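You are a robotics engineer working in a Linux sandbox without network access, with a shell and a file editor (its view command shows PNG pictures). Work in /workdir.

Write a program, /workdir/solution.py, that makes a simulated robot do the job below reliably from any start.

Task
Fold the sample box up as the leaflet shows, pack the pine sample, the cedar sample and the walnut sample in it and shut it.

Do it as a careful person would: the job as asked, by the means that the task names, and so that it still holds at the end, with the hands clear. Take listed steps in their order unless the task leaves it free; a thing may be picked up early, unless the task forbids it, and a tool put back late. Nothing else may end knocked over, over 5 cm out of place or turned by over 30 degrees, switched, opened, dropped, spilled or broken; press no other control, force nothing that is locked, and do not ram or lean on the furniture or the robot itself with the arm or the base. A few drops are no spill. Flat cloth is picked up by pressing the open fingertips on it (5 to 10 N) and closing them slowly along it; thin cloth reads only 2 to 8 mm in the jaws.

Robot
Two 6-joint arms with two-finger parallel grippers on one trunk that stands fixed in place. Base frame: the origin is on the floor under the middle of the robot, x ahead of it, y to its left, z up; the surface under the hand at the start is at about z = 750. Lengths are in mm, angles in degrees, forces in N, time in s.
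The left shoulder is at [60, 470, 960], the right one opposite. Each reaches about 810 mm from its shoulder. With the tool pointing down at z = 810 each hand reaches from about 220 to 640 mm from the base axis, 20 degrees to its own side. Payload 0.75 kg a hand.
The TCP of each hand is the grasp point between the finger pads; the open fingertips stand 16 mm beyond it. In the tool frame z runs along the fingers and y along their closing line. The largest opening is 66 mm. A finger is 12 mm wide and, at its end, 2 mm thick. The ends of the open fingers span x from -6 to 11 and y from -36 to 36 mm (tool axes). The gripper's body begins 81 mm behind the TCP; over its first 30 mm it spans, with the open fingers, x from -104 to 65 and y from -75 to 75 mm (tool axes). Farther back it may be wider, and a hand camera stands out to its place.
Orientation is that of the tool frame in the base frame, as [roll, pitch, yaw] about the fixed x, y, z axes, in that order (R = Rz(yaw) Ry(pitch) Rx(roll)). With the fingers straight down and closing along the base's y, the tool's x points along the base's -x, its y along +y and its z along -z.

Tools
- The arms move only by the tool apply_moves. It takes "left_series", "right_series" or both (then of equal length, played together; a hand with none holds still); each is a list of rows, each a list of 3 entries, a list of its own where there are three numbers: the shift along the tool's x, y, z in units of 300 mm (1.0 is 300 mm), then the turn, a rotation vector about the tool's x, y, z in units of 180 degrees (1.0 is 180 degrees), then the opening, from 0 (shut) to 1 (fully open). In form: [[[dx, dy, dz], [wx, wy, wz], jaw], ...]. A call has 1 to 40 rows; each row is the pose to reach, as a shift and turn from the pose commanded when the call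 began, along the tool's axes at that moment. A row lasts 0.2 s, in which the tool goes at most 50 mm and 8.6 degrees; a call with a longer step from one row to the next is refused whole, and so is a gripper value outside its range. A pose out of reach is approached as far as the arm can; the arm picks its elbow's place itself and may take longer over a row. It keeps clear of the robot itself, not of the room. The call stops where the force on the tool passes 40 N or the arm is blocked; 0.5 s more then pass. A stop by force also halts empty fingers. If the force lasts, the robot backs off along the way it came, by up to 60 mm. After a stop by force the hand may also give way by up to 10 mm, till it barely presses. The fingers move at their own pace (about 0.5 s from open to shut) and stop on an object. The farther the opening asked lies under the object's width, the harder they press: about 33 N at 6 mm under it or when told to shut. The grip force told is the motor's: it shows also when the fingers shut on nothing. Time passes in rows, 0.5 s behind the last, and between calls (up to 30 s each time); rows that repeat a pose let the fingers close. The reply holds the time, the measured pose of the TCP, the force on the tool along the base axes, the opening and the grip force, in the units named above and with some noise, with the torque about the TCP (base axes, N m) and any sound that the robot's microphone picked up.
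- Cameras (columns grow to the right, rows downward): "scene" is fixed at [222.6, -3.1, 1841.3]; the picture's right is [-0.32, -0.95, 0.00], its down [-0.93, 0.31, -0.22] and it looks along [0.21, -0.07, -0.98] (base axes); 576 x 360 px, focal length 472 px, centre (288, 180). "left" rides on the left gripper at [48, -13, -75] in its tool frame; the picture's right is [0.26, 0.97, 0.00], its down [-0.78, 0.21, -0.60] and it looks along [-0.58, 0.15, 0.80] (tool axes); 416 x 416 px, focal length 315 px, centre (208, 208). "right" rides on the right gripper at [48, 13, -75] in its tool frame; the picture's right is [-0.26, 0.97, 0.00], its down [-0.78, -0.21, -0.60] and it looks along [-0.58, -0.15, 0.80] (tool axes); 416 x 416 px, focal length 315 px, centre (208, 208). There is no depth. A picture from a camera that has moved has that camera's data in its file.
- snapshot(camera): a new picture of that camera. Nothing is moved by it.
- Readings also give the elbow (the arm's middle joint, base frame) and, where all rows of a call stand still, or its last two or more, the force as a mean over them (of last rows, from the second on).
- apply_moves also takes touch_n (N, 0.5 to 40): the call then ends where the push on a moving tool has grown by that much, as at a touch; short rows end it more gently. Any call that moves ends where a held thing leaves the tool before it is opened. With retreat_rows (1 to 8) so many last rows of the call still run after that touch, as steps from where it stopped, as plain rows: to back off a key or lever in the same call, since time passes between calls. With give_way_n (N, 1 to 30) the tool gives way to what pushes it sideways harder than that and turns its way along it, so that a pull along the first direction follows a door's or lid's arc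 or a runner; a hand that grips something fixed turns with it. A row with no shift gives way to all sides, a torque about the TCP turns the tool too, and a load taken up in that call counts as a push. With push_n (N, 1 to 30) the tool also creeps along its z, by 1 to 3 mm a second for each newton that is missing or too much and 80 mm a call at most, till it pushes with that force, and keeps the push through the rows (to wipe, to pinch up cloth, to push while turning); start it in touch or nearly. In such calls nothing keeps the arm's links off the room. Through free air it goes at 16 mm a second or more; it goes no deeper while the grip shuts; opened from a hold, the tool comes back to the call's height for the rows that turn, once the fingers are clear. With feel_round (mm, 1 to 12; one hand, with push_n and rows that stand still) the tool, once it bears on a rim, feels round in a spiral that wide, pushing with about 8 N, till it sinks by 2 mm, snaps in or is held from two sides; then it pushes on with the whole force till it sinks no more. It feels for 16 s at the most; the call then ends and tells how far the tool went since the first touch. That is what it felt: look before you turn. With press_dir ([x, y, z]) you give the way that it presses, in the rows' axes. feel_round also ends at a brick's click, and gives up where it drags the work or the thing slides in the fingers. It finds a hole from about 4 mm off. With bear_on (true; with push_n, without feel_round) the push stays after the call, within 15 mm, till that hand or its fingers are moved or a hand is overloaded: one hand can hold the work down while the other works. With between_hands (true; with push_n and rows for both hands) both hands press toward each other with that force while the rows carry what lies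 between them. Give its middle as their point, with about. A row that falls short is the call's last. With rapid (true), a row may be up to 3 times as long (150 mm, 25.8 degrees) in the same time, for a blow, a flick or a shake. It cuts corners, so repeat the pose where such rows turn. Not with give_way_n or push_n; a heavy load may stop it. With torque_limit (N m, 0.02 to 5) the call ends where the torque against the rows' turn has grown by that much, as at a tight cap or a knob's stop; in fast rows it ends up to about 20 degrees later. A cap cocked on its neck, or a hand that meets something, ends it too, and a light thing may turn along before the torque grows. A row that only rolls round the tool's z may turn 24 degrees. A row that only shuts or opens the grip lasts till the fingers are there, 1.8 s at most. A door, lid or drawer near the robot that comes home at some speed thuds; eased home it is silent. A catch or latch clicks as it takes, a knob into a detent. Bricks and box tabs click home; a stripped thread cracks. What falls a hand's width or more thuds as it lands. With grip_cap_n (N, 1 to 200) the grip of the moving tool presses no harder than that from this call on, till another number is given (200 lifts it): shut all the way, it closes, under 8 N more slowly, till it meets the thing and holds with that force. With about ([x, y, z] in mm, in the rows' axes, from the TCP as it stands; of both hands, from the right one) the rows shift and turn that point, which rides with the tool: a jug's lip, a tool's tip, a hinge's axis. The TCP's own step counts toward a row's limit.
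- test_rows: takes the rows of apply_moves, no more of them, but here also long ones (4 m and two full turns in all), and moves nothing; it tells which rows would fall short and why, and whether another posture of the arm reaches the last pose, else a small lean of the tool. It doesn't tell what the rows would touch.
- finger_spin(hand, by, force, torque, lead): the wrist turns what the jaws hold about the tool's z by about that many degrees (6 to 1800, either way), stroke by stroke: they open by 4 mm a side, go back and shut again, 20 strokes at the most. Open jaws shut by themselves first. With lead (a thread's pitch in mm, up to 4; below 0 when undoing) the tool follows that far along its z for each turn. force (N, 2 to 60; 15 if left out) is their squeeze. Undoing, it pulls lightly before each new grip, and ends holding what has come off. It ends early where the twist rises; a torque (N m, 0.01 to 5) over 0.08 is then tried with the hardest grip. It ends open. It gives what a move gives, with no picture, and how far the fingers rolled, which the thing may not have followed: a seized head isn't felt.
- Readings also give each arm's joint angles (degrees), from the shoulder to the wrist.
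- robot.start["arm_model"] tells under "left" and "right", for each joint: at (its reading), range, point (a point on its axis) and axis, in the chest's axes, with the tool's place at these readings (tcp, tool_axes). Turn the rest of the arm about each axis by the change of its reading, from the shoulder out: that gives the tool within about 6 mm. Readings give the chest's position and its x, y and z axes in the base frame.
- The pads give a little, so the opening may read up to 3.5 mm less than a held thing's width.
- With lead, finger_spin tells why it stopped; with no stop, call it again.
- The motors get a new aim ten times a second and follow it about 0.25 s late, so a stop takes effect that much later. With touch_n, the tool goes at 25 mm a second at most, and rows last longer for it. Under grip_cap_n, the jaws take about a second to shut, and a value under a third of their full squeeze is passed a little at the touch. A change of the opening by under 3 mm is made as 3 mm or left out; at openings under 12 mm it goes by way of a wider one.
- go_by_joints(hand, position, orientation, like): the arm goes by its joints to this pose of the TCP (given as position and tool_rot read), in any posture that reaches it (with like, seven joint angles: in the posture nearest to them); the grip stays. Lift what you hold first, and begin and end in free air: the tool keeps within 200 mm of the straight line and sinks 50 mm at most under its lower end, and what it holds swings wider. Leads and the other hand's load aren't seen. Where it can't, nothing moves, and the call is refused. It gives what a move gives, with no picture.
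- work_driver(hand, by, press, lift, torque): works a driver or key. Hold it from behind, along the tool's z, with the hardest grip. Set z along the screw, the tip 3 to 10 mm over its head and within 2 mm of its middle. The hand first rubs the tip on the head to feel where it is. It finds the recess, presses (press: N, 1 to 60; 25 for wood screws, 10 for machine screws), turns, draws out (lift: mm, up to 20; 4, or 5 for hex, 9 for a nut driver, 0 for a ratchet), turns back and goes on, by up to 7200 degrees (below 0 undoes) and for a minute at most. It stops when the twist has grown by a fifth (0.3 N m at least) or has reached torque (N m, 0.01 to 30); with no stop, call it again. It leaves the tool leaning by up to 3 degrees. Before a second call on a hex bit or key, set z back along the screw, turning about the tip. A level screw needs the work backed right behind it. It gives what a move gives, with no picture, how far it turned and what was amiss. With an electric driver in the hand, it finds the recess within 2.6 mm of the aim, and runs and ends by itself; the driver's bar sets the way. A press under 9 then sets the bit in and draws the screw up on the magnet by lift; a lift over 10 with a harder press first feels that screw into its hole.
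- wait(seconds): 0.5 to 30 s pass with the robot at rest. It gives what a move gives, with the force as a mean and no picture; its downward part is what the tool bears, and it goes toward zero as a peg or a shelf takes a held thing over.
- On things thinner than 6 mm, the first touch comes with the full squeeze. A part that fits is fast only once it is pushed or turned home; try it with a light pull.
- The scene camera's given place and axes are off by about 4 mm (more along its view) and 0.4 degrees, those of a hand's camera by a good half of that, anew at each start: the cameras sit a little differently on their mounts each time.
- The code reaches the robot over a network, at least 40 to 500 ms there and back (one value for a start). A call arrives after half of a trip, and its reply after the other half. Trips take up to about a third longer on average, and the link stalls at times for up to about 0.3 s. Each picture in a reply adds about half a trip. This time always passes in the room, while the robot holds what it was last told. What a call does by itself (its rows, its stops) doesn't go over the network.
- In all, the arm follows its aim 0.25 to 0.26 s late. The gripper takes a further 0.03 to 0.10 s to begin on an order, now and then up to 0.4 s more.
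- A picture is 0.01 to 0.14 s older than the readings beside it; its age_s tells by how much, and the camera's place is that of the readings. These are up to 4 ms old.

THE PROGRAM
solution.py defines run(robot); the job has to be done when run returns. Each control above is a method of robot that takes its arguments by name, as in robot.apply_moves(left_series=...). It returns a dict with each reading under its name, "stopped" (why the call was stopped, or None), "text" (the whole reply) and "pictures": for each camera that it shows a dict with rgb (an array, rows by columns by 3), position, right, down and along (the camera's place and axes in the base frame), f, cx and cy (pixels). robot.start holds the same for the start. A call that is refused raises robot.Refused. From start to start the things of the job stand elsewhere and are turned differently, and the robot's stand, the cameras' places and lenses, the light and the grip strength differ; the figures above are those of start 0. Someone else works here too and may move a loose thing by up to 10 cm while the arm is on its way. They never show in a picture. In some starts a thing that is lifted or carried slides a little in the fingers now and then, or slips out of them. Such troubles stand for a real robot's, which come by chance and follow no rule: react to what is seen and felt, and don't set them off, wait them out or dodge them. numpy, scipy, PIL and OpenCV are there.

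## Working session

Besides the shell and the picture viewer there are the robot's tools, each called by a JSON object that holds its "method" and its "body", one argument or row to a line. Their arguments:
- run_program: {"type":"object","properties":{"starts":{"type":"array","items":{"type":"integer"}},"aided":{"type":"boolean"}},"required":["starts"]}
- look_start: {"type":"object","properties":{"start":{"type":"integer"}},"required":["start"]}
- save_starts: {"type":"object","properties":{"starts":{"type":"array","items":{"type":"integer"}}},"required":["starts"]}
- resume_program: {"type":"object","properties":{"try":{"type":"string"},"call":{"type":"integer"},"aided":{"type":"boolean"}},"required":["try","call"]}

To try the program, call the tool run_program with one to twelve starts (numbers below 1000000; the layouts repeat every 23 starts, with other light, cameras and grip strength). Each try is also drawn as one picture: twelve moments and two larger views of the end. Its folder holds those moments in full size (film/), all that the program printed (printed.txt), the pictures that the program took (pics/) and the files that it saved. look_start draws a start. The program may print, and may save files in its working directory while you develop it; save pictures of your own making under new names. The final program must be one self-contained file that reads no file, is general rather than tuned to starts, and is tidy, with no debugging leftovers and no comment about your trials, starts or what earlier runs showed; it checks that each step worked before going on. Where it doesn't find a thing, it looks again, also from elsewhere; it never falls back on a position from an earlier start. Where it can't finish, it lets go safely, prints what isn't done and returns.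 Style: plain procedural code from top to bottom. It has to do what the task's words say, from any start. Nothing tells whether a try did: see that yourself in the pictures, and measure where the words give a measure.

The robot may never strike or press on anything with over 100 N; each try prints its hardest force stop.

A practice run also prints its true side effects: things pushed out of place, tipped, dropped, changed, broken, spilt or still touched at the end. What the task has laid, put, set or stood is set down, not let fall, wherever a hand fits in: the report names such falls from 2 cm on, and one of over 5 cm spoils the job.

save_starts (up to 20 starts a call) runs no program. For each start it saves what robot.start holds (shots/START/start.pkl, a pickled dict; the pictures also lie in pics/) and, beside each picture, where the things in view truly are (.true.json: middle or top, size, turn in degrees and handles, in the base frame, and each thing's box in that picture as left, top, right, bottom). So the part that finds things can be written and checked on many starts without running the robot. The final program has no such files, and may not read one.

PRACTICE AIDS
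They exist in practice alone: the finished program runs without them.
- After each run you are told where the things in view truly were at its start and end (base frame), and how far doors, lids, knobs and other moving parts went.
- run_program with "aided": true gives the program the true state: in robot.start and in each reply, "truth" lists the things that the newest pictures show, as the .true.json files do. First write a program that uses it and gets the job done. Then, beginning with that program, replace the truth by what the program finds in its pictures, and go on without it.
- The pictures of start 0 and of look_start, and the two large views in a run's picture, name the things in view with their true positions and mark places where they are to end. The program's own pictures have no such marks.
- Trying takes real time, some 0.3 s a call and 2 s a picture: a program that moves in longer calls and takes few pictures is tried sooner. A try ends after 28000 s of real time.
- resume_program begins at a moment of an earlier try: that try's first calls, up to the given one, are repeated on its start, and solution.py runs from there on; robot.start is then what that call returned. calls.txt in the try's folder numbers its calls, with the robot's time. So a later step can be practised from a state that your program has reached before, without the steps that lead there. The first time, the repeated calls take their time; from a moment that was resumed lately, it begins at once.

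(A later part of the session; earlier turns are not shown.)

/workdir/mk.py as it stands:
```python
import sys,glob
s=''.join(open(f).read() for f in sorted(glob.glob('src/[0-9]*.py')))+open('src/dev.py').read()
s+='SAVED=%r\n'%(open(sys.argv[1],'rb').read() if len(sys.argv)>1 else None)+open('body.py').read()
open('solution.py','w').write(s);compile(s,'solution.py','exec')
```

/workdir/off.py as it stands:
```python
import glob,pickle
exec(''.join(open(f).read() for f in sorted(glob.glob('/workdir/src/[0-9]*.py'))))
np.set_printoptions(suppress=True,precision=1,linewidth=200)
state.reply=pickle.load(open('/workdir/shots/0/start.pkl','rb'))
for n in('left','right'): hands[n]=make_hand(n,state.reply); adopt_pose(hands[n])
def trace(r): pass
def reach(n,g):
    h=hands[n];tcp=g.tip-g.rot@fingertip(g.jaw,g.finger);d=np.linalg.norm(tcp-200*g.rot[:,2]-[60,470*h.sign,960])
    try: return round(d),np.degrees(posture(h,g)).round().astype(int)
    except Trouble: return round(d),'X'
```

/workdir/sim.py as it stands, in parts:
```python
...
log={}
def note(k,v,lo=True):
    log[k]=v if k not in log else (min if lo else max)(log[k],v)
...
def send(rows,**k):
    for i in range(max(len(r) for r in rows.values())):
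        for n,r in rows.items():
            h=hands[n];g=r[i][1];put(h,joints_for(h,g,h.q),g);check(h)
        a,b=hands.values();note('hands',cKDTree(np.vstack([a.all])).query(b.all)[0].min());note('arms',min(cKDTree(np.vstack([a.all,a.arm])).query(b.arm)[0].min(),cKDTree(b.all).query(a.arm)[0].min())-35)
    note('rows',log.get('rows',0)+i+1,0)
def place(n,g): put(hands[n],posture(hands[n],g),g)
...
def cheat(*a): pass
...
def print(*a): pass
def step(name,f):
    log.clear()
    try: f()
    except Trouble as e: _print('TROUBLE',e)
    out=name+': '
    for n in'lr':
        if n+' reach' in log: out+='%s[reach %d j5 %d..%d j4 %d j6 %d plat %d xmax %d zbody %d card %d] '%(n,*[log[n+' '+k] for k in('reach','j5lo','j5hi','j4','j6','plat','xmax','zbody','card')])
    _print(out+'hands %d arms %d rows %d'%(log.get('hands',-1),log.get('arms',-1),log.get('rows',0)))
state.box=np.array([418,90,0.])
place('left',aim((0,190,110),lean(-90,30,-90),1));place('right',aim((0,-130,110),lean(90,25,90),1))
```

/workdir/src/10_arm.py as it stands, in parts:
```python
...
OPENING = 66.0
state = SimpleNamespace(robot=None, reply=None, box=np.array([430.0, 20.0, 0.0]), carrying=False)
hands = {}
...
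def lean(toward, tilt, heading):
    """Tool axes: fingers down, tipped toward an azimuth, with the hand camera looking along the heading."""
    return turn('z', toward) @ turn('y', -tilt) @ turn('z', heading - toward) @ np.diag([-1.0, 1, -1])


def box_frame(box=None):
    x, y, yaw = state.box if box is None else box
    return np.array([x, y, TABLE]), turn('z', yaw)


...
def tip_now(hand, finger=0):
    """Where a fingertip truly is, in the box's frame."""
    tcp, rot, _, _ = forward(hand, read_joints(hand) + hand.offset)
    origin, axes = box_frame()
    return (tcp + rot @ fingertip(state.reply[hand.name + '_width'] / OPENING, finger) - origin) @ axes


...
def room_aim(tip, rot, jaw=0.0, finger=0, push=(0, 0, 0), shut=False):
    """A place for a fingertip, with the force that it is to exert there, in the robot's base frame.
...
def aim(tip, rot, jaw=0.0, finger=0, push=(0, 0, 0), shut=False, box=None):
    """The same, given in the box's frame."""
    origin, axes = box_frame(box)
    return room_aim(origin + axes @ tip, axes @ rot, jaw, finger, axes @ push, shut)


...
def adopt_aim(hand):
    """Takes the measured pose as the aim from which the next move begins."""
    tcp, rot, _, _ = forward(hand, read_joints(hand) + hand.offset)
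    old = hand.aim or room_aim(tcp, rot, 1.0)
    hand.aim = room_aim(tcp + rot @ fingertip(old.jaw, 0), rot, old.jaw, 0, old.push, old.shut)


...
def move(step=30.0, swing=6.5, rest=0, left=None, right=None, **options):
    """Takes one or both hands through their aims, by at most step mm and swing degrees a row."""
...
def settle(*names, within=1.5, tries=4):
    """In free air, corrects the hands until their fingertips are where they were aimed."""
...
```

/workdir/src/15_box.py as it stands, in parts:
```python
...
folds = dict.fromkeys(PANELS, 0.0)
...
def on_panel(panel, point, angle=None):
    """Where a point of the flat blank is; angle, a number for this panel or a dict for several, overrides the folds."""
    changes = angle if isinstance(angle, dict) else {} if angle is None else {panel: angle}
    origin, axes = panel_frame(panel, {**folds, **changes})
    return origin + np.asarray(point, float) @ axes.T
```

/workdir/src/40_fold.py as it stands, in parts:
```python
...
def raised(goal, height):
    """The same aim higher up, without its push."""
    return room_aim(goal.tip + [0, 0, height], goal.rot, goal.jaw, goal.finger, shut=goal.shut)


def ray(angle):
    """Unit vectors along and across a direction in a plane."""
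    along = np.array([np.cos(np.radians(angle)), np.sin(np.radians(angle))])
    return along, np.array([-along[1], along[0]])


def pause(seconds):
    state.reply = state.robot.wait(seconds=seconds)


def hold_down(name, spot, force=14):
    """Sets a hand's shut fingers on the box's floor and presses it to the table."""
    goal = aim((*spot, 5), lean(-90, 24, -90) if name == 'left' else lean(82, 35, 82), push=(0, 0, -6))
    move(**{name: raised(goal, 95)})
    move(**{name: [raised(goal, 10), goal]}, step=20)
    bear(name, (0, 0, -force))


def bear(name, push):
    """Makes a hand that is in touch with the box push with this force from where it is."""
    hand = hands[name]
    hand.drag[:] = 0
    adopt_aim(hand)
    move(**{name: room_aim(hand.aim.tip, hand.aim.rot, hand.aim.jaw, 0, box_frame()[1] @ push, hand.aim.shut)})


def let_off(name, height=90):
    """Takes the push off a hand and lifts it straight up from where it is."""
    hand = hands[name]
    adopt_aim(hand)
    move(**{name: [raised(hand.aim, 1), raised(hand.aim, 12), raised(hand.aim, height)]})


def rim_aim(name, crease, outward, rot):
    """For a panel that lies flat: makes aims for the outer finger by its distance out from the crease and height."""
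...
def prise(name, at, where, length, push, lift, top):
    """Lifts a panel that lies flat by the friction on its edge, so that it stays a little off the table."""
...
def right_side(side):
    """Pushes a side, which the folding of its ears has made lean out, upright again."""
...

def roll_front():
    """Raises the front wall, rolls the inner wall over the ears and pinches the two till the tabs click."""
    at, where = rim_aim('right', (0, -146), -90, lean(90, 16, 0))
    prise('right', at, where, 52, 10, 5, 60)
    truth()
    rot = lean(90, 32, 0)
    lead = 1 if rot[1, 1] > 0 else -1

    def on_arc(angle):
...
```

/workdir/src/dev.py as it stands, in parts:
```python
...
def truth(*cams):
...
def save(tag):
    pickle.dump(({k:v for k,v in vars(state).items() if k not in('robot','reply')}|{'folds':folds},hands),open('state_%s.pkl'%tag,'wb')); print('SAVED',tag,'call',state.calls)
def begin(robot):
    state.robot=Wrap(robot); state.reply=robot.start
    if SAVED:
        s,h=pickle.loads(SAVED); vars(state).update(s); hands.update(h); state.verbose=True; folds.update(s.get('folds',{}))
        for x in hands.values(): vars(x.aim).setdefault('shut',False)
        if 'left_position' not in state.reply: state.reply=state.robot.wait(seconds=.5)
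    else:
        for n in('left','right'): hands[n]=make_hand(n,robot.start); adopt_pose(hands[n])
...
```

```bash
cd /workdir
cat > body.py <<'E'
def astride(inside, outside, push, x=0):
    span = np.subtract(inside, outside)
    rot = lean(90, np.degrees(np.arctan2(span[1], span[0])), 0)
    return aim((x, *inside), rot, np.hypot(*span) / OPENING, 1 if rot[1, 1] > 0 else -1, (0, *push))
def run(robot):
    begin(robot); state.box[1]+=1
    move(right=[astride((-76, 76), (-108, 58), (1, -1)), astride((-73, 69), (-110, 48), (1, -2)), astride((-74, 58), (-108, 38), (0, -4))], step=8); truth()
    move(right=astride((-75, 50), (-104, 36), (0, -12)), step=6); truth()
    move(right=astride((-74, 42), (-102, 30), (0, -14)), step=6); truth()
    move(right=astride((-74, 32), (-100, 24), (0, -14)), step=6); truth()
    move(right=astride((-76, 22), (-97, 18), (0, -12)), step=6); truth()
    move(right=astride((-80, 14), (-96, 14), (0, -8)), step=6); truth()
    move(right=aim((0, -88, 12), lean(90, 0, 0), 10 / OPENING, push=(0, 0, -4), shut=True), rest=4); truth()
    save('pinched')
    move(right=aim((0, -88, 12), lean(90, 0, 0), 0.6)); pause(3); truth()
E
python3 mk.py runs/037_start0/state_wall.pkl
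```

```text
(no output)
```

{"method": "resume_program", "body": {
  "try": "037_start0",
  "call": 177,
  "aided": true
}}

```text
start 0: the program ran to its end; ended at 293 s after 17 calls; force stops 0; side effects: sample box is still touched; sample box inner is still touched; picture: runs/041_start0/film.png
truly, at the start (base frame, mm): sample box middle [456.0, 33.0, 751.0], turned -10.0 degrees; pine sample middle [325.0, -287.0, 763.0], turned -91.0 degrees; sample box inside top [456.0, 35.0, 753.0], turned -10.0 degrees; cedar sample middle [509.0, -255.0, 763.0], turned -90.0 degrees; walnut sample middle [571.0, -342.0, 763.0], turned -80.0 degrees; sample box left side middle [346.0, 53.0, 751.0], turned to 0.0 degrees (shut 90.0, open 0.0); sample box left back ear middle [367.0, 168.0, 751.0], turned to 0.0 degrees (shut 90.0, open 0.0); sample box left front ear middle [325.0, -62.0, 751.0], turned to -0.0 degrees (shut 90.0, open 0.0); sample box inner wall middle [425.0, -139.0, 751.0], turned to 0.0 degrees (shut 90.0, open 0.0); sample box wall top middle [430.0, -111.0, 751.0], turned to -0.0 degrees (shut 90.0, open 0.0); sample box back wall middle [477.0, 149.0, 751.0], turned to -0.0 degrees (shut 90.0, open 0.0); sample box front wall middle [435.0, -82.0, 751.0], turned to -0.0 degrees (shut 90.0, open 0.0); sample box right front ear middle [545.0, -103.0, 751.0], turned to -0.0 degrees (shut 90.0, open 0.0); sample box right side middle [566.0, 13.0, 751.0], turned to 0.0 degrees (shut 90.0, open 0.0); sample box left lid wing middle [398.0, 280.0, 751.0], turned to 0.0 degrees (shut 90.0, open 0.0); sample box right back ear middle [587.0, 128.0, 751.0], turned to 0.0 degrees (shut 90.0, open 0.0)
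truly, at the end (base frame, mm): sample box middle [418.0, 84.0, 751.0], turned -1.0 degrees; pine sample middle [325.0, -287.0, 763.0], turned -91.0 degrees; sample box inside top [418.0, 86.0, 753.0], turned -1.0 degrees; cedar sample middle [509.0, -255.0, 763.0], turned -90.0 degrees; walnut sample middle [571.0, -342.0, 763.0], turned -80.0 degrees; sample box front wall middle [417.0, -8.0, 777.0], turned to 87.9 degrees (shut 90.0, open 0.0); sample box inner wall middle [417.0, 8.0, 783.0], turned to 91.5 degrees (shut 90.0, open 0.0); sample box wall top middle [417.0, -6.0, 804.0], turned to 63.9 degrees (shut 90.0, open 0.0); sample box back wall middle [420.0, 202.0, 751.0], turned to 0.1 degrees (shut 90.0, open 0.0); sample box left back ear middle [360.0, 173.0, 778.0], turned to 90.7 degrees (shut 90.0, open 0.0); sample box right front ear middle [475.0, -5.0, 778.0], turned to 89.4 degrees (shut 90.0, open 0.0); sample box right back ear middle [478.0, 173.0, 778.0], turned to 87.4 degrees (shut 90.0, open 0.0); sample box left side middle [331.0, 85.0, 777.0], turned to 88.3 degrees (shut 90.0, open 0.0); sample box right side middle [505.0, 83.0, 777.0], turned to 88.3 degrees (shut 90.0, open 0.0); sample box lid middle [421.0, 313.0, 752.0], turned to -0.1 degrees (shut 90.0, open 0.0); sample box left lid wing middle [319.0, 318.0, 752.0], turned to 0.2 degrees (shut 90.0, open 0.0)
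truly, parts that move: sample box left side turns from 90 (shut) to 0 (open) degrees: 0 at the start, 0 to 91.2 on the way, 88.3 at the end; sample box left back ear turns from 90 (shut) to 0 (open) degrees: 0 at the start, 0 to 90.7 on the way, 90.7 at the end; sample box left front ear turns from 90 (shut) to 0 (open) degrees: -0 at the start, -0 to -0 on the way, -0 at the end; sample box inner wall turns from 90 (shut) to 0 (open) degrees: 0 at the start, 0 to 110.4 on the way, 91.5 at the end; sample box wall top turns from 90 (shut) to 0 (open) degrees: -0 at the start, -0 to 77.5 on the way, 63.9 at the end; sample box back wall turns from 90 (shut) to 0 (open) degrees: -0 at the start, -0 to 0.2 on the way, 0.1 at the end; sample box front wall turns from 90 (shut) to 0 (open) degrees: -0 at the start, -0 to 90 on the way, 87.9 at the end; sample box right front ear turns from 90 (shut) to 0 (open) degrees: -0 at the start, -0 to 93.5 on the way, 89.4 at the end
#178 r 280 tip [ -3.  -71.8  59.6] e [-3.   2.2  1.6] r0.7 F [1 3 8] w39.7/2
  T 418 86 751 -1.0 0 fw=80 iw=36 rfe=91 wt=58
#180 r 282 tip [ -2.8 -73.8  51.2] e [-2.8  1.2  1.2] r0.7 F [-7 -6 15] w32.8/3
  T 418 86 751 -1.0 0 fw=76 ls=90 rs=90 wt=78
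#182 r 283 tip [ -2.6 -71.2  48.4] e [-2.6  2.8  6.4] r1.0 F [-8 -8 20] w30.7/3
  T 418 86 751 -1.0 0 fw=80 iw=49 rfe=94 wt=72
#184 r 284 tip [ -1.3 -65.9  40.5] e [-1.3  8.1  8.5] r1.5 F [-6 -4 18] w29.1/4
  T 418 86 751 -1.0 0 fw=84 iw=76 rs=92 wt=58
#186 r 285 tip [ -7.2 -73.7  11.7] e [ -7.2   2.3 -10.3] r1.2 F [-8 -6  5] w22.6/3
  T 418 85 751 -1.0 0 fw=89 iw=92 rfe=90 rs=90 wt=77
#188 r 286 tip [ -7.8 -74.5   9. ] e [-7.8  5.5 -5. ] r0.6 F [-12 -11   5] w17.4/9
  T 417 84 751 -1.0 0 
#190 r 288 tip [ -6.4 -87.1   8.4] e [-6.4  0.9 -3.6] r0.8 F [-8 -6  4] w8.2/34
  T 418 84 751 -1.0 0 iw=110 ls=88 rs=88 wt=70
SAVED pinched call 191
#192 r 289 tip [ -3.6 -83.1  13.7] e [-3.6  4.9  1.7] r0.5 F [-13 -13   2] w39.4/1
  T 418 84 751 -1.0 0 iw=92 wt=64
```

```bash
cd /workdir
cat > body.py <<'E'
def run(robot):
    begin(robot); state.box[1]+=0
    rot=lean(90,0,0)
    move(right=[aim((0, -87, 10), rot, 17 / OPENING),aim((0, -87, 30), rot, 17 / OPENING)],step=8); truth()
    move(right=aim((0, -87, 30), rot, 9 / OPENING, shut=True), rest=6, grip_cap_n=9); truth()
    for z,f in((26,10),(20,16),(14,20),(8,20)):
        move(right=aim((0, -87, z), rot, 9 / OPENING, push=(0,0,-f), shut=True), step=3); truth()
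    save('pinched')
    adopt_aim(hands['right']); a=hands['right'].aim
    move(right=room_aim(a.tip, a.rot, 0.9), grip_cap_n=200); pause(3); truth()
E
python3 mk.py runs/041_start0/state_pinched.pkl
```

```text
(no output)
```

{"method": "resume_program", "body": {
  "try": "041_start0",
  "call": 191,
  "aided": true
}}

```text
start 0: the program crashed; ended at 297 s after 13 calls; force stops 1, the hardest at 40 N; side effects: sample box is still touched; picture: runs/042_start0/film.png
truly, at the start (base frame, mm): sample box middle [456.0, 33.0, 751.0], turned -10.0 degrees; pine sample middle [325.0, -287.0, 763.0], turned -91.0 degrees; sample box inside top [456.0, 35.0, 753.0], turned -10.0 degrees; cedar sample middle [509.0, -255.0, 763.0], turned -90.0 degrees; walnut sample middle [571.0, -342.0, 763.0], turned -80.0 degrees; sample box left side middle [346.0, 53.0, 751.0], turned to 0.0 degrees (shut 90.0, open 0.0); sample box left back ear middle [367.0, 168.0, 751.0], turned to 0.0 degrees (shut 90.0, open 0.0); sample box left front ear middle [325.0, -62.0, 751.0], turned to -0.0 degrees (shut 90.0, open 0.0); sample box inner wall middle [425.0, -139.0, 751.0], turned to 0.0 degrees (shut 90.0, open 0.0); sample box wall top middle [430.0, -111.0, 751.0], turned to -0.0 degrees (shut 90.0, open 0.0); sample box back wall middle [477.0, 149.0, 751.0], turned to -0.0 degrees (shut 90.0, open 0.0); sample box front wall middle [435.0, -82.0, 751.0], turned to -0.0 degrees (shut 90.0, open 0.0); sample box right front ear middle [545.0, -103.0, 751.0], turned to -0.0 degrees (shut 90.0, open 0.0); sample box right side middle [566.0, 13.0, 751.0], turned to 0.0 degrees (shut 90.0, open 0.0); sample box left lid wing middle [398.0,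 280.0, 751.0], turned to 0.0 degrees (shut 90.0, open 0.0); sample box right back ear middle [587.0, 128.0, 751.0], turned to 0.0 degrees (shut 90.0, open 0.0)
truly, at the end (base frame, mm): sample box middle [419.0, 85.0, 751.0], turned 0.0 degrees; pine sample middle [325.0, -287.0, 763.0], turned -91.0 degrees; sample box inside top [419.0, 86.0, 753.0], turned 0.0 degrees; cedar sample middle [509.0, -255.0, 763.0], turned -90.0 degrees; walnut sample middle [571.0, -342.0, 763.0], turned -80.0 degrees; sample box front wall middle [418.0, -7.0, 777.0], turned to 89.8 degrees (shut 90.0, open 0.0); sample box inner wall middle [418.0, 0.0, 780.0], turned to 107.5 degrees (shut 90.0, open 0.0); sample box wall top middle [418.0, -4.0, 804.0], turned to 71.3 degrees (shut 90.0, open 0.0); sample box back wall middle [419.0, 202.0, 752.0], turned to 0.1 degrees (shut 90.0, open 0.0); sample box left back ear middle [361.0, 173.0, 778.0], turned to 90.7 degrees (shut 90.0, open 0.0); sample box right front ear middle [476.0, -4.0, 778.0], turned to 89.6 degrees (shut 90.0, open 0.0); sample box right back ear middle [478.0, 174.0, 778.0], turned to 87.3 degrees (shut 90.0, open 0.0); sample box left side middle [332.0, 85.0, 777.0], turned to 88.4 degrees (shut 90.0, open 0.0); sample box right side middle [506.0, 84.0, 777.0], turned to 88.4 degrees (shut 90.0, open 0.0); sample box lid middle [420.0, 314.0, 752.0], turned to -0.1 degrees (shut 90.0, open 0.0); sample box left lid wing middle [318.0, 318.0, 752.0], turned to 0.2 degrees (shut 90.0, open 0.0)
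truly, parts that move: sample box left side turns from 90 (shut) to 0 (open) degrees: 0 at the start, 0 to 91.2 on the way, 88.4 at the end; sample box left back ear turns from 90 (shut) to 0 (open) degrees: 0 at the start, 0 to 90.7 on the way, 90.7 at the end; sample box left front ear turns from 90 (shut) to 0 (open) degrees: -0 at the start, -0 to -0 on the way, -0 at the end; sample box inner wall turns from 90 (shut) to 0 (open) degrees: 0 at the start, 0 to 112.3 on the way, 107.5 at the end; sample box wall top turns from 90 (shut) to 0 (open) degrees: -0 at the start, -0 to 77.5 on the way, 71.3 at the end; sample box back wall turns from 90 (shut) to 0 (open) degrees: -0 at the start, -0 to 0.2 on the way, 0.1 at the end; sample box front wall turns from 90 (shut) to 0 (open) degrees: -0 at the start, -0 to 90.4 on the way, 89.8 at the end; sample box right front ear turns from 90 (shut) to 0 (open) degrees: -0 at the start, -0 to 93.5 on the way, 89.6 at the end
#192 r 290 tip [ -4.2 -83.6  25.1] e [-4.2  3.4 -4.9] r0.5 F [1 4 0] w17.3/2
  T 418 84 751 -1.0 0 iw=101 wt=65
#194 r 292 tip [ -3.2 -87.   25.4] e [-3.2 -0.  -4.6] r0.7 F [14 19  0] w8.5/15
  T 419 84 751 0.0 0 iw=112 wt=68
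#196 r 293 tip [ -3.  -86.8  25.6] e [-3.   0.2 -0.4] r0.5 F [ 1  3 10] w8.5/16
  T 419 84 751 0.0 0 
#198 r 294 tip [ -2.5 -86.8  21.2] e [-2.5  0.2  1.2] r0.4 F [ 1  2 21] w9.1/17
  T 419 84 751 0.0 0 
#200 r 295 tip [ -1.7 -87.2  12. ] e [-1.7 -0.2 -2. ] r0.2 F [-3 -3 22] w9.1/18
  T 419 84 751 0.0 0 iw=110 wt=70
#202 r 296 tip [ -1.6 -87.2   4.6] e [-1.6 -0.2 -3.4] r0.5 F [-1  1 20] w9.0/16
  T 419 84 751 0.0 0 iw=108 wt=72
SAVED pinched call 203
#204 r 297 tip [ -1.2 -91.3   3.2] e [ 0.4 -4.1 -1.4] r0.9 F [-8 -9  0] w21.8/0 stopped in row 2 (right hand): the force on the tool passed its limit at 40 N (the readings are from after the stop); the commanded pose is now the measured one
Traceback (most recent call last):
  File "solution.py", line 772, in run
    move(right=room_aim(a.tip, a.rot, 0.9), grip_cap_n=200); pause(3); truth()
    ~~~~^^^^^^^^^^^^^^^^^^^^^^^^^^^^^^^^^^^^^^^^^^^^^^^^^^^
  File "solution.py", line 200, in move
    send(rows, **options)
    ~~~~^^^^^^^^^^^^^^^^^
  File "solution.py", line 228, in send
    raise Trouble('a move was stopped: %s' % stop)
<run_path>.Trouble: a move was stopped: stopped in row 2 (right hand): the force on the tool passed its limit at 40 N (the readings are from after the stop); the commanded pose is now the measured one
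```

```bash
cd /workdir
python3 - <<'E'
s=open('src/40_fold.py').read()
i=s.index("def roll_front():")
s=s[:i]+'''def astride(inside, outside, push):
    """The right hand's aim with one fingertip inside the front wall and one outside, each given as (y, z)."""
    span = np.subtract(inside, outside)
    rot = lean(90, np.degrees(np.arctan2(span[1], span[0])), 180)
    return aim((-45, *inside), rot, np.hypot(*span) / OPENING, -1, (0, *push))


def roll_front():
    """Raises the front wall and rolls the inner wall over the ears."""
    at, where = rim_aim('right', (0, -146), -90, lean(90, 16, 180))
    prise('right', at, where, 52, 10, 5, 60)
    truth()
    rot = lean(90, 32, 180)

    def on_arc(angle):
        radius = np.interp(angle, [0, 25, 90], [103, 95, 82])
        return aim((np.interp(angle, [20, 70], [0, -45]), *([-91.5, 1.5] + ray(180 - angle)[0] * radius)), rot, 0, -1)

    move(right=[aim((0, -212, 14), rot, 0, -1), aim((0, -210, 1), rot, 0, -1, (0, 0, -2))], step=10)
    move(right=[on_arc(a) for a in range(0, 81, 10)], step=12); truth()
    save('wall'); state.verbose=True
    move(right=[astride((-88, 81), (-100, 74), (1, 0)), astride((-72, 77), (-108, 57), (1, -1)),
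                astride((-64, 70), (-108, 47), (1, -2)), astride((-60, 56), (-105, 30), (0, -3))], step=8); truth()
    move(right=[astride((-58, 44), (-101, 22), (0, -4)), astride((-62, 31), (-97, 19), (-1, -5)),
                astride((-70, 22), (-95, 18), (0, -5))], step=6); truth()
    save('rolled')


def lock_front():
    """Presses the roll down while the other hand pinches it, till the tabs click into the floor."""
    top = aim((50, -85, 55), lean(-90, 30, -90), push=(0, 0, -4))
    let_off('left', 70)
    move(left=[raised(top, 25), raised(top, 8)]); settle('left')
    move(left=top, step=4); truth()
    bear('left', (0, 0, -12)); truth()
    move(right=astride((-80, 18), (-94, 18), (0, -3)), rest=2); truth()
    move(right=astride((-84, 18), (-92, 18), (0, -3)), rest=2); truth()
    bear('left', (0, 0, -22)); truth()
    save('locked')
    let_off('left', 40)
    move(right=astride((-60, 18), (-110, 18), (0, 0))); pause(2); truth()
'''
open('src/40_fold.py','w').write(s)
E
cat > body.py <<'E'
def run(robot):
    begin(robot); state.verbose=False
    cheat(); state.box[1]+=1
    move(right=[aim((-60,-150,110),lean(90,16,135),1),aim((0,-206,95),lean(90,16,180),1)])
    roll_front(); lock_front()
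E
cat > tmp/t2.py <<'E'
exec(open('sim.py').read());exec(open('body.py').read())
for k in folds: folds[k]=80 if 'side' in k else 90 if 'ear' in k else 0
hold_down('left',(0,68)); right_side(-1)
step('a',lambda:move(right=[aim((-60,-150,110),lean(90,16,135),1),aim((0,-206,95),lean(90,16,180),1)]))
step('roll',roll_front)
step('lock',lock_front)
E
python3 tmp/t2.py; python3 mk.py runs/034_start0/state_upright.pkl
```

```text
a: r[reach 535 j5 52..61 j4 15 j6 148 plat 93 xmax 480 zbody 143 card 98] hands 44 arms 118 rows 15
roll: r[reach 541 j5 33..58 j4 53 j6 189 plat 86 xmax 480 zbody 43 card 46] hands 39 arms 121 rows 90
lock: l[reach 548 j5 35..54 j4 36 j6 86 plat 162 xmax 542 zbody 54 card 39] r[reach 567 j5 64..71 j4 2 j6 125 plat 86 xmax 435 zbody 98 card 44] hands 3 arms 21 rows 33
```

```bash
cd /workdir; python3 - <<'E'
s=open('sim.py').read()
s=s.replace("a,b=hands.values();note('hands',cKDTree(np.vstack([a.all])).query(b.all)[0].min());","a,b=hands.values();d=cKDTree(a.all).query(b.all)[0]\n        if d.min()<log.get('hands',1e9): log['at']=((b.all[d.argmin()]-box_frame()[0])@box_frame()[1]).round(),tip_now(a).round(),tip_now(b).round()\n        note('hands',d.min());")
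s=s.replace("log.get('rows',0)))\nstate","log.get('rows',0)),*(log.get('at',()) if log.get('hands',99)<20 else ()))\nstate")
open('sim.py','w').write(s)
s=open('src/40_fold.py').read()
s=s.replace("rot = lean(90, 32, 180)","rot = lean(90, 18, 180)")
s=s.replace("astride((-88, 81), (-100, 74), (1, 0)), astride((-72, 77), (-108, 57), (1, -1))","astride((-88, 81), (-100, 77), (1, 0)), astride((-72, 77), (-110, 63), (1, -1))")
s=s.replace("astride((-64, 70), (-108, 47), (1, -2)), astride((-60, 56), (-105, 30), (0, -3))","astride((-64, 70), (-112, 52), (1, -2)), astride((-60, 56), (-108, 38), (0, -3))")
s=s.replace("astride((-58, 44), (-101, 22), (0, -4)), astride((-62, 31), (-97, 19), (-1, -5))","astride((-58, 44), (-102, 28), (0, -4)), astride((-62, 31), (-97, 21), (-1, -5))")
s=s.replace("astride((-70, 22), (-95, 18), (0, -5))","astride((-70, 22), (-95, 19), (0, -5))")
open('src/40_fold.py','w').write(s)
E
python3 tmp/t2.py
```

```text
a: r[reach 535 j5 52..61 j4 15 j6 148 plat 93 xmax 480 zbody 143 card 98] hands 44 arms 118 rows 15
roll: r[reach 548 j5 38..61 j4 22 j6 158 plat 86 xmax 480 zbody 70 card 46] hands 35 arms 113 rows 90
lock: l[reach 548 j5 35..54 j4 36 j6 86 plat 162 xmax 542 zbody 54 card 39] r[reach 567 j5 66..71 j4 2 j6 124 plat 86 xmax 435 zbody 98 card 44] hands 3 arms 21 rows 33 [-28. -13. 145.] [ 50. -85.  56.] [-45. -88.  18.]
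```

```bash
cd /workdir; sed -i 's/aim((-45, \*inside)/aim((-54, *inside)/; s/\[0, -45\]/[0, -54]/; s/aim((50, -85, 55), lean(-90, 30, -90)/aim((64, -85, 55), lean(-90, 30, -90)/' src/40_fold.py; python3 tmp/t2.py; python3 mk.py runs/034_start0/state_upright.pkl
```

```text
a: r[reach 535 j5 52..61 j4 15 j6 148 plat 93 xmax 480 zbody 143 card 98] hands 44 arms 118 rows 15
roll: r[reach 543 j5 38..60 j4 22 j6 158 plat 77 xmax 480 zbody 70 card 48] hands 36 arms 115 rows 90
lock: l[reach 559 j5 35..57 j4 36 j6 86 plat 162 xmax 556 zbody 54 card 39] r[reach 562 j5 65..70 j4 2 j6 123 plat 77 xmax 426 zbody 98 card 46] hands 16 arms 34 rows 33 [-27. -55. 191.] [ 64. -85.  95.] [-54. -85.  18.]
```

{"method": "resume_program", "body": {
  "try": "034_start0",
  "call": 164,
  "aided": true
}}

```text
start 0: the program ran to its end; ended at 306 s after 38 calls; force stops 0; side effects: sample box front is still touched; sample box inner is still touched; picture: runs/043_start0/film.png
truly, at the start (base frame, mm): sample box middle [456.0, 33.0, 751.0], turned -10.0 degrees; pine sample middle [325.0, -287.0, 763.0], turned -91.0 degrees; sample box inside top [456.0, 35.0, 753.0], turned -10.0 degrees; cedar sample middle [509.0, -255.0, 763.0], turned -90.0 degrees; walnut sample middle [571.0, -342.0, 763.0], turned -80.0 degrees; sample box left side middle [346.0, 53.0, 751.0], turned to 0.0 degrees (shut 90.0, open 0.0); sample box left back ear middle [367.0, 168.0, 751.0], turned to 0.0 degrees (shut 90.0, open 0.0); sample box left front ear middle [325.0, -62.0, 751.0], turned to -0.0 degrees (shut 90.0, open 0.0); sample box inner wall middle [425.0, -139.0, 751.0], turned to 0.0 degrees (shut 90.0, open 0.0); sample box wall top middle [430.0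, -111.0, 751.0], turned to -0.0 degrees (shut 90.0, open 0.0); sample box back wall middle [477.0, 149.0, 751.0], turned to -0.0 degrees (shut 90.0, open 0.0); sample box front wall middle [435.0, -82.0, 751.0], turned to -0.0 degrees (shut 90.0, open 0.0); sample box right front ear middle [545.0, -103.0, 751.0], turned to -0.0 degrees (shut 90.0, open 0.0); sample box right side middle [566.0, 13.0, 751.0], turned to 0.0 degrees (shut 90.0, open 0.0); sample box left lid wing middle [398.0, 280.0, 751.0], turned to 0.0 degrees (shut 90.0, open 0.0); sample box right back ear middle [587.0, 128.0, 751.0], turned to 0.0 degrees (shut 90.0, open 0.0)
truly, at the end (base frame, mm): sample box middle [401.0, 78.0, 752.0], turned 0.0 degrees; pine sample middle [325.0, -287.0, 763.0], turned -91.0 degrees; cedar sample middle [509.0, -255.0, 763.0], turned -90.0 degrees; walnut sample middle [571.0, -342.0, 763.0], turned -80.0 degrees; sample box inner wall middle [401.0, 3.0, 799.0], turned to 92.5 degrees (shut 90.0, open 0.0); sample box wall top middle [401.0, -22.0, 806.0], turned to 31.3 degrees (shut 90.0, open 0.0); sample box front wall middle [401.0, -18.0, 778.0], turned to 78.9 degrees (shut 90.0, open 0.0); sample box right front ear middle [459.0, -11.0, 779.0], turned to 88.7 degrees (shut 90.0, open 0.0); sample box left side middle [314.0, 79.0, 778.0], turned to 88.5 degrees (shut 90.0, open 0.0); sample box right side middle [489.0, 78.0, 778.0], turned to 88.5 degrees (shut 90.0, open 0.0); sample box left back ear middle [343.0, 167.0, 778.0], turned to 90.3 degrees (shut 90.0, open 0.0); sample box right back ear middle [460.0, 168.0, 778.0], turned to 87.0 degrees (shut 90.0, open 0.0); sample box back wall middle [402.0, 196.0, 752.0], turned to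 0.2 degrees (shut 90.0, open 0.0); leaflet middle [758.0, -10.0, 883.0], turned -83.0 degrees; sample box lid middle [402.0, 308.0, 751.0], turned to 0.0 degrees (shut 90.0, open 0.0); sample box left lid wing middle [300.0, 311.0, 752.0], turned to 0.2 degrees (shut 90.0, open 0.0)
truly, parts that move: sample box left side turns from 90 (shut) to 0 (open) degrees: 0 at the start, 0 to 92 on the way, 88.5 at the end; sample box left back ear turns from 90 (shut) to 0 (open) degrees: 0 at the start, 0 to 90.8 on the way, 90.3 at the end; sample box left front ear turns from 90 (shut) to 0 (open) degrees: -0 at the start, -0 to 94.1 on the way, 88.7 at the end; sample box inner wall turns from 90 (shut) to 0 (open) degrees: 0 at the start, 0 to 129.9 on the way, 92.5 at the end; sample box wall top turns from 90 (shut) to 0 (open) degrees: -0 at the start, -0 to 54.7 on the way, 31.3 at the end; sample box back wall turns from 90 (shut) to 0 (open) degrees: -0 at the start, -0 to 1.1 on the way, 0.2 at the end; sample box front wall turns from 90 (shut) to 0 (open) degrees: -0 at the start, -0.1 to 90.6 on the way, 78.9 at the end; sample box right front ear turns from 90 (shut) to 0 (open) degrees: -0 at the start, -0 to 94.3 on the way, 88.7 at the end
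rim [22.9 46.9] 52.22678740287681
  T 418 86 751 -1.0 0 iw=17 wt=10
  T 411 83 751 -5.0 0 fw=41 iw=38
SAVED wall call 176
#177 r 281 tip [-46.7 -62.9  58.9] e [ 7.3 -2.9  2.9] r0.9 F [-4 -8  6] w51.5/1
  T 411 83 751 -5.0 0 fw=68 iw=73 rfe=88 wt=37
#179 r 283 tip [-46.  -59.3  41.9] e [ 8.  10.7 19.9] r2.8 F [ -5 -10  18] w35.7/33
  T 411 83 751 -5.0 0 fw=81 iw=122 lfe=94 ls=92 rfe=94 rs=92
SAVED rolled call 180
#181 l 285 tip [-5.2 69.8 74.8] e [-0.7 -0.8  0.1] r0.5 F [ 1  0 -6] w0.0/26
#182 l 288 tip [ 60.5 -83.4  60.2] e [-3.5  1.6 -2.8] r0.6 F [-11  10   2] w0.0/25
#183 l 289 tip [ 64.2 -86.2  64.8] e [ 0.2 -1.2  1.8] r0.2 F [-11  11   2] w0.0/26
#184 l 290 tip [ 64.2 -85.7  61.3] e [ 0.2 -0.7 -1.7] r0.3 F [ 3 -4  1] w0.0/25
#185 l 291 tip [ 64.1 -85.8  63.5] e [ 0.1 -0.8  0.5] r0.1 F [-1  0  0] w0.0/26 stopped in row 1 (right hand): the held thing left the tool; the commanded pose is now the measured one
#186 l 292 tip [ 64.8 -86.4  65.1] e [ 0.8 -1.4  2.1] r0.4 F [-2  2  1] w0.0/25 stopped in row 1 (right hand): the held thing left the tool; the commanded pose is now the measured one
#186 r 292 tip [-48.8 -69.   25. ] e [5.2 1.  3. ] r1.0 F [-1 -2  1] w24.2/1 stopped in row 1 (right hand): the held thing left the tool; the commanded pose is now the measured one
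#187 l 293 tip [ 65.  -87.2  68.2] e [ 1.  -2.2  5.2] r0.4 F [ 1  0 -5] w0.0/25
#187 r 293 tip [-49.6 -68.6  25. ] e [4.4 1.4 3. ] r0.9 F [1 0 0] w24.2/2
#188 l 294 tip [ 66.9 -85.6  66.9] e [ 2.9 -0.6  3.9] r0.7 F [ 0 -1 -1] w0.0/26
#189 l 295 tip [ 66.8 -85.5  60.7] e [ 2.8 -0.5  5.7] r0.8 F [ 1 -2  3] w0.0/26
  T 407 81 751 -4.0 0 fw=89 iw=126 lfe=90 ls=90 rfe=90 rs=90 wt=27
#191 l 296 tip [ 67. -81.  57.] e [ 0.2  4.5 -3.7] r1.5 F [-2  1  2] w0.0/26
  T 407 81 751 -4.0 0 
#193 r 298 tip [-49.8 -76.6  28. ] e [ 4.2  3.4 10. ] r1.2 F [ -8 -13   2] w15.4/8
  T 405 81 754 -2.0 2 iw=130 wt=36
#195 r 299 tip [-51.1 -80.3  23.9] e [2.9 3.7 5.9] r0.9 F [ 0 -1  0] w10.6/16
  T 402 84 752 -1.0 0 fw=91 iw=125 wt=49
#197 l 301 tip [ 59.8 -72.3  41. ] e [ -6.4   7.3 -14.6] r3.2 F [1 0 8] w0.0/25
  T 401 84 752 -1.0 1 iw=123 wt=53
SAVED locked call 198
#199 l 303 tip [ 62.5 -75.9  91.9] e [ 2.6 -3.6 10.9] r1.4 F [ 0  0 -5] w0.0/26
#200 r 304 tip [-50.6 -55.5  31. ] e [ 3.4  4.5 13. ] r1.4 F [ -8 -12   0] w49.9/1
  T 401 78 752 0.0 0 fw=79 iw=92 ls=88 rs=88 wt=31
```

```bash
cd /workdir
python3 - <<'E'
s=open('src/40_fold.py').read()
i=s.index("def astride(")
s=s[:i]+'''def astride(inside, outside, push=(0, 0)):
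    """The right hand's aim with one fingertip inside the front wall and one outside, each given as (y, z)."""
    span = np.subtract(inside, outside)
    rot = lean(90, np.degrees(np.arctan2(span[1], span[0])), 0)
    return aim((5, *inside), rot, min(1, np.hypot(*span) / OPENING), 1, (0, *push))


def raise_front():
    """Takes the inner wall by its faces, and lifts the front wall by it."""
    at, where = rim_aim('right', (0, -146), -90, lean(90, 16, 0))
    prise('right', at, where, 52, 10, 5, 60)
    truth()

    def under(wall, bend, jaw, lift=0, shut=False):
        angles = {'front wall': wall, 'wall top': bend / 2, 'inner wall': bend / 2}
        push = lift * np.array([0, *ray(90 - wall)[0]])
        return aim(on_panel('inner wall', (0, -165, 0), angles), lean(90, max(15, 90 - wall - bend), 0), jaw, -1, push, shut)

    rot = lean(90, 35, 0)
    move(right=[aim((0, -210, 7), rot, 0.7, -1), aim((0, -170, 8), rot, 0.7, -1), under(0, 55, 0.7)], step=10); truth()
    move(right=under(0, 55, 0.3)); 
    move(right=under(0, 55, 0.045, shut=True), rest=2); truth()
    move(right=[under(a, min(55, 75 - a), 0.045, 4, True) for a in range(5, 46, 5)]); truth()
    move(right=under(45, 30, 0.6, 2), rest=1)
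    move(right=[under(a, 30, 1, 2) for a in (55, 65, 75)] + [under(86, 30, 1, 1), under(88, 55, 1, 1)], step=8); truth()
    pause(5)
    move(right=[under(70, 40, 1), aim((0, -135, 75), lean(90, 15, 0), 1, -1), aim((0, -135, 125), lean(90, 15, 0), 1, -1)], step=15); truth()
    save('wall')


def roll_front():
    """Rolls the inner wall over the ears."""
    rot = lean(90, 25, 0)
    move(right=[aim((5, y, z), rot, 1, 1) for y, z in ((-145, 125), (-145, 70))])
    state.verbose=True
    move(right=[aim((5, y, z), rot, 1, 1, (0, 1, -1)) for y, z in ((-118, 69), (-100, 74), (-86, 75), (-74, 72))], step=8); truth()
    move(right=[aim((5, y, z), rot, 1, 1, (0, 0, -3)) for y, z in ((-67, 64), (-63, 54))], step=6); truth()
    move(right=[astride((-61, 44), (-104, 24), (0, -4)), astride((-63, 31), (-97, 20), (-1, -5)),
                astride((-70, 22), (-95, 19), (0, -5))], step=6); truth()
    save('rolled')


def lock_front():
    """Presses the roll down while the other hand pinches it, till the tabs click into the floor."""
    top = aim((-64, -86, 55), lean(0, 28, 0), 0.05, push=(0, 0, -4))
    let_off('left', 90)
    move(left=[aim((-110, 60, 110), lean(-30, 25, -30)), aim((-110, -60, 110), top.rot), raised(top, 10)]); settle('left')
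    move(left=top, step=4); truth()
    bear('left', (0, 0, -12)); truth()
    move(right=astride((-80, 18), (-94, 18), (0, -3)), rest=2); truth()
    move(right=astride((-84, 18), (-92, 18), (0, -3)), rest=2); truth()
    bear('left', (0, 0, -22)); truth()
    save('locked')
    let_off('left', 40)
    move(right=astride((-60, 18), (-110, 18), (0, 0))); pause(2); truth()
'''
open('src/40_fold.py','w').write(s)
E
cat > body.py <<'E'
def run(robot):
    begin(robot); state.verbose=False
    cheat(); state.box[1]+=1
    bear('left',(0,0,-20))
    raise_front(); cheat(); state.box[1]+=1; roll_front(); cheat(); state.box[1]+=1; lock_front()
E
cat > tmp/t2.py <<'E'
exec(open('sim.py').read());exec(open('body.py').read())
for k in folds: folds[k]=80 if 'side' in k else 90 if 'ear' in k else 0
hold_down('left',(0,68)); right_side(-1)
step('raise',raise_front)
step('roll',roll_front)
step('lock',lock_front)
E
python3 tmp/t2.py; python3 - <<'E'
exec(open('/workdir/off.py').read())
print(lean(90,25,0)[:,1], lean(0,28,0)[:,2])
E
python3 mk.py runs/034_start0/state_upright.pkl
```

```text
raise: r[reach 587 j5 35..71 j4 54 j6 49 plat 93 xmax 524 zbody 53 card 73] hands 22 arms 114 rows 99
roll: r[reach 581 j5 43..70 j4 28 j6 49 plat 177 xmax 529 zbody 90 card 42] hands 35 arms 112 rows 27
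lock: l[reach 510 j5 25..58 j4 36 j6 87 plat 54 xmax 492 zbody 54 card 39] r[reach 600 j5 76..84 j4 2 j6 52 plat 180 xmax 529 zbody 98 card 39] hands 3 arms -23 rows 46 [-57. -81.  99.] [-64. -86.  95.] [  5. -88.  18.]
[-0.   0.9  0.4] [ 0.5  0.  -0.9]
```

```bash
cd /workdir; cat > tmp/t3.py <<'E'
exec(open('sim.py').read())
for k in folds: folds[k]=90 if 'side' in k or 'ear' in k or k in('front wall','wall top','inner wall') else 0
for rx in (0,):
  for x,tow,tilt,head in ((-66,0,28,0),(-66,0,38,0),(-66,-20,38,-20),(-66,-35,38,-35),(-66,-45,40,-20),(-66,-45,40,0),(-66,-45,45,-45),(-66,-60,45,-60),(-66,-30,40,-90),(-66,-10,35,-90)):
    place('right',aim((rx,-88,18),lean(90,2,0),.3)); g=aim((x,-86,55),lean(tow,tilt,head),0); place('left',g)
    step(str((rx,x,tow,tilt,head)),lambda:move(left=g))
for rx in (-54,):
  for x,tow,tilt,head in ((64,-90,30,-90),(64,-90,22,-90),(64,-70,30,-70),(64,-90,40,-90),(64,-100,30,-110)):
    place('right',aim((rx,-88,18),lean(90,2,180),.3)); g=aim((x,-86,55),lean(tow,tilt,head),0); place('left',g)
    step(str((rx,x,tow,tilt,head)),lambda:move(left=g))
E
python3 tmp/t3.py
```

```text
(0, -66, 0, 28, 0): l[reach 505 j5 53..53 j4 32 j6 85 plat 67 xmax 396 zbody 97 card 76] hands 2 arms -8 rows 1 [-27. -85. 214.] [-66. -86.  55.] [ -0. -88.  18.]
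(0, -66, 0, 38, 0): l[reach 493 j5 52..52 j4 46 j6 99 plat 57 xmax 370 zbody 80 card 73] hands 15 arms 10 rows 1 [-62. -83.  99.] [-66. -86.  55.] [ -0. -88.  18.]
(0, -66, -20, 38, -20): l[reach 454 j5 34..34 j4 53 j6 88 plat 57 xmax 379 zbody 80 card 64] hands 10 arms 16 rows 1 [-62. -69. 100.] [-66. -86.  55.] [ -0. -88.  18.]
(0, -66, -35, 38, -35): l[reach 432 j5 21..21 j4 54 j6 76 plat 61 xmax 383 zbody 80 card 53] hands 5 arms 17 rows 1 [-62. -69. 100.] [-66. -86.  55.] [ -0. -88.  18.]
(0, -66, -45, 40, -20): l[reach 417 j5 12..12 j4 61 j6 99 plat 65 xmax 399 zbody 74 card 47] hands 9 arms 18 rows 1 [-27. -64. 192.] [-66. -86.  55.] [ -0. -88.  18.]
(0, -66, -45, 40, 0): l[reach 416 j5 12..12 j4 62 j6 119 plat 66 xmax 401 zbody 78 card 45] hands 9 arms 28 rows 1 [-62. -69. 100.] [-66. -86.  55.] [ -0. -88.  18.]
(0, -66, -45, 45, -45): l[reach 404 j5 12..12 j4 100 j6 113 plat 49 xmax 372 zbody 68 card 39] hands 8 arms 28 rows 1 [-62. -69. 100.] [-66. -86.  55.] [ -0. -88.  18.]
(0, -66, -60, 45, -60): l[reach 399 j5 -4..-4 j4 24 j6 22 plat 56 xmax 388 zbody 68 card 19] hands 7 arms 22 rows 1 [-62. -69. 100.] [-66. -86.  55.] [ -0. -88.  18.]
(0, -66, -30, 40, -90): l[reach 434 j5 25..25 j4 61 j6 28 plat 37 xmax 361 zbody 82 card 47] hands 14 arms 54 rows 1 [-62. -69. 100.] [-66. -86.  55.] [ -0. -88.  18.]
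(0, -66, -10, 35, -90): l[reach 479 j5 44..44 j4 44 j6 9 plat 37 xmax 359 zbody 90 card 65] hands 13 arms 42 rows 1 [-62. -83.  99.] [-66. -86.  55.] [ -0. -88.  18.]
(-54, 64, -90, 30, -90): l[reach 556 j5 52..52 j4 28 j6 63 plat 226 xmax 556 zbody 94 card 42] hands 18 arms 58 rows 1 [-27. -62. 146.] [ 64. -86.  55.] [-54. -88.  18.]
(-54, 64, -90, 22, -90): l[reach 574 j5 62..62 j4 18 j6 54 plat 226 xmax 556 zbody 106 card 54] hands 16 arms 46 rows 1 [-27. -63. 169.] [ 64. -86.  55.] [-54. -88.  18.]
(-54, 64, -70, 30, -70): l[reach 533 j5 39..39 j4 20 j6 39 plat 204 xmax 541 zbody 94 card 54] hands 7 arms 39 rows 1 [-27. -62. 146.] [ 64. -86.  55.] [-54. -88.  18.]
(-54, 64, -90, 40, -90): l[reach 535 j5 45..45 j4 45 j6 79 plat 226 xmax 556 zbody 77 card 25] hands 26 arms 59 rows 1
(-54, 64, -100, 30, -110): l[reach 570 j5 61..61 j4 29 j6 82 plat 233 xmax 569 zbody 92 card 41] hands 33 arms 37 rows 1
```

```bash
cd /workdir; python3 - <<'E'
s=open('src/40_fold.py').read()
s=s.replace("aim((-64, -86, 55), lean(0, 28, 0), 0.05, push=(0, 0, -4))","aim((-68, -86, 56), lean(-5, 42, -90), push=(0, 0, -4))")
s=s.replace("[aim((-110, 60, 110), lean(-30, 25, -30)), aim((-110, -60, 110), top.rot), raised(top, 10)]","[aim((-70, 30, 80), lean(-30, 35, -90)), aim((-72, -40, 68), top.rot), raised(top, 10)]")
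s=s.replace("let_off('left', 90)","let_off('left', 75)").replace("aim((5, ","aim((0, ")
open('src/40_fold.py','w').write(s)
E
python3 tmp/t2.py; python3 mk.py runs/034_start0/state_upright.pkl
```

```text
raise: r[reach 587 j5 35..71 j4 54 j6 49 plat 93 xmax 524 zbody 53 card 73] hands 22 arms 114 rows 99
roll: r[reach 578 j5 42..69 j4 29 j6 49 plat 175 xmax 524 zbody 90 card 42] hands 35 arms 112 rows 27
lock: l[reach 481 j5 16..52 j4 59 j6 86 plat 27 xmax 492 zbody 54 card 39] r[reach 596 j5 75..82 j4 2 j6 52 plat 175 xmax 524 zbody 98 card 40] hands 4 arms 26 rows 38 [-62. -81.  99.] [-68. -86.  96.] [ -0. -88.  18.]
```

```bash
cd /workdir; python3 - <<'E'
s=open('src/40_fold.py').read()
s=s.replace("lean(-30, 35, -90))","lean(0, 28, -90))").replace("    let_off('left', 40)\n","    let_off('left', 13); move(left=aim((-72, -30, 70), top.rot))\n")
open('src/40_fold.py','w').write(s)
E
python3 tmp/t2.py; python3 mk.py runs/034_start0/state_upright.pkl
```

```text
raise: r[reach 587 j5 35..71 j4 54 j6 49 plat 93 xmax 524 zbody 53 card 73] hands 22 arms 114 rows 99
roll: r[reach 578 j5 42..69 j4 29 j6 49 plat 175 xmax 524 zbody 90 card 42] hands 35 arms 112 rows 27
lock: l[reach 479 j5 33..49 j4 59 j6 86 plat 27 xmax 492 zbody 54 card 39] r[reach 596 j5 75..82 j4 2 j6 52 plat 175 xmax 524 zbody 98 card 40] hands 15 arms 41 rows 41 [-62. -95.  99.] [-68. -86.  69.] [ -0. -88.  18.]
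```

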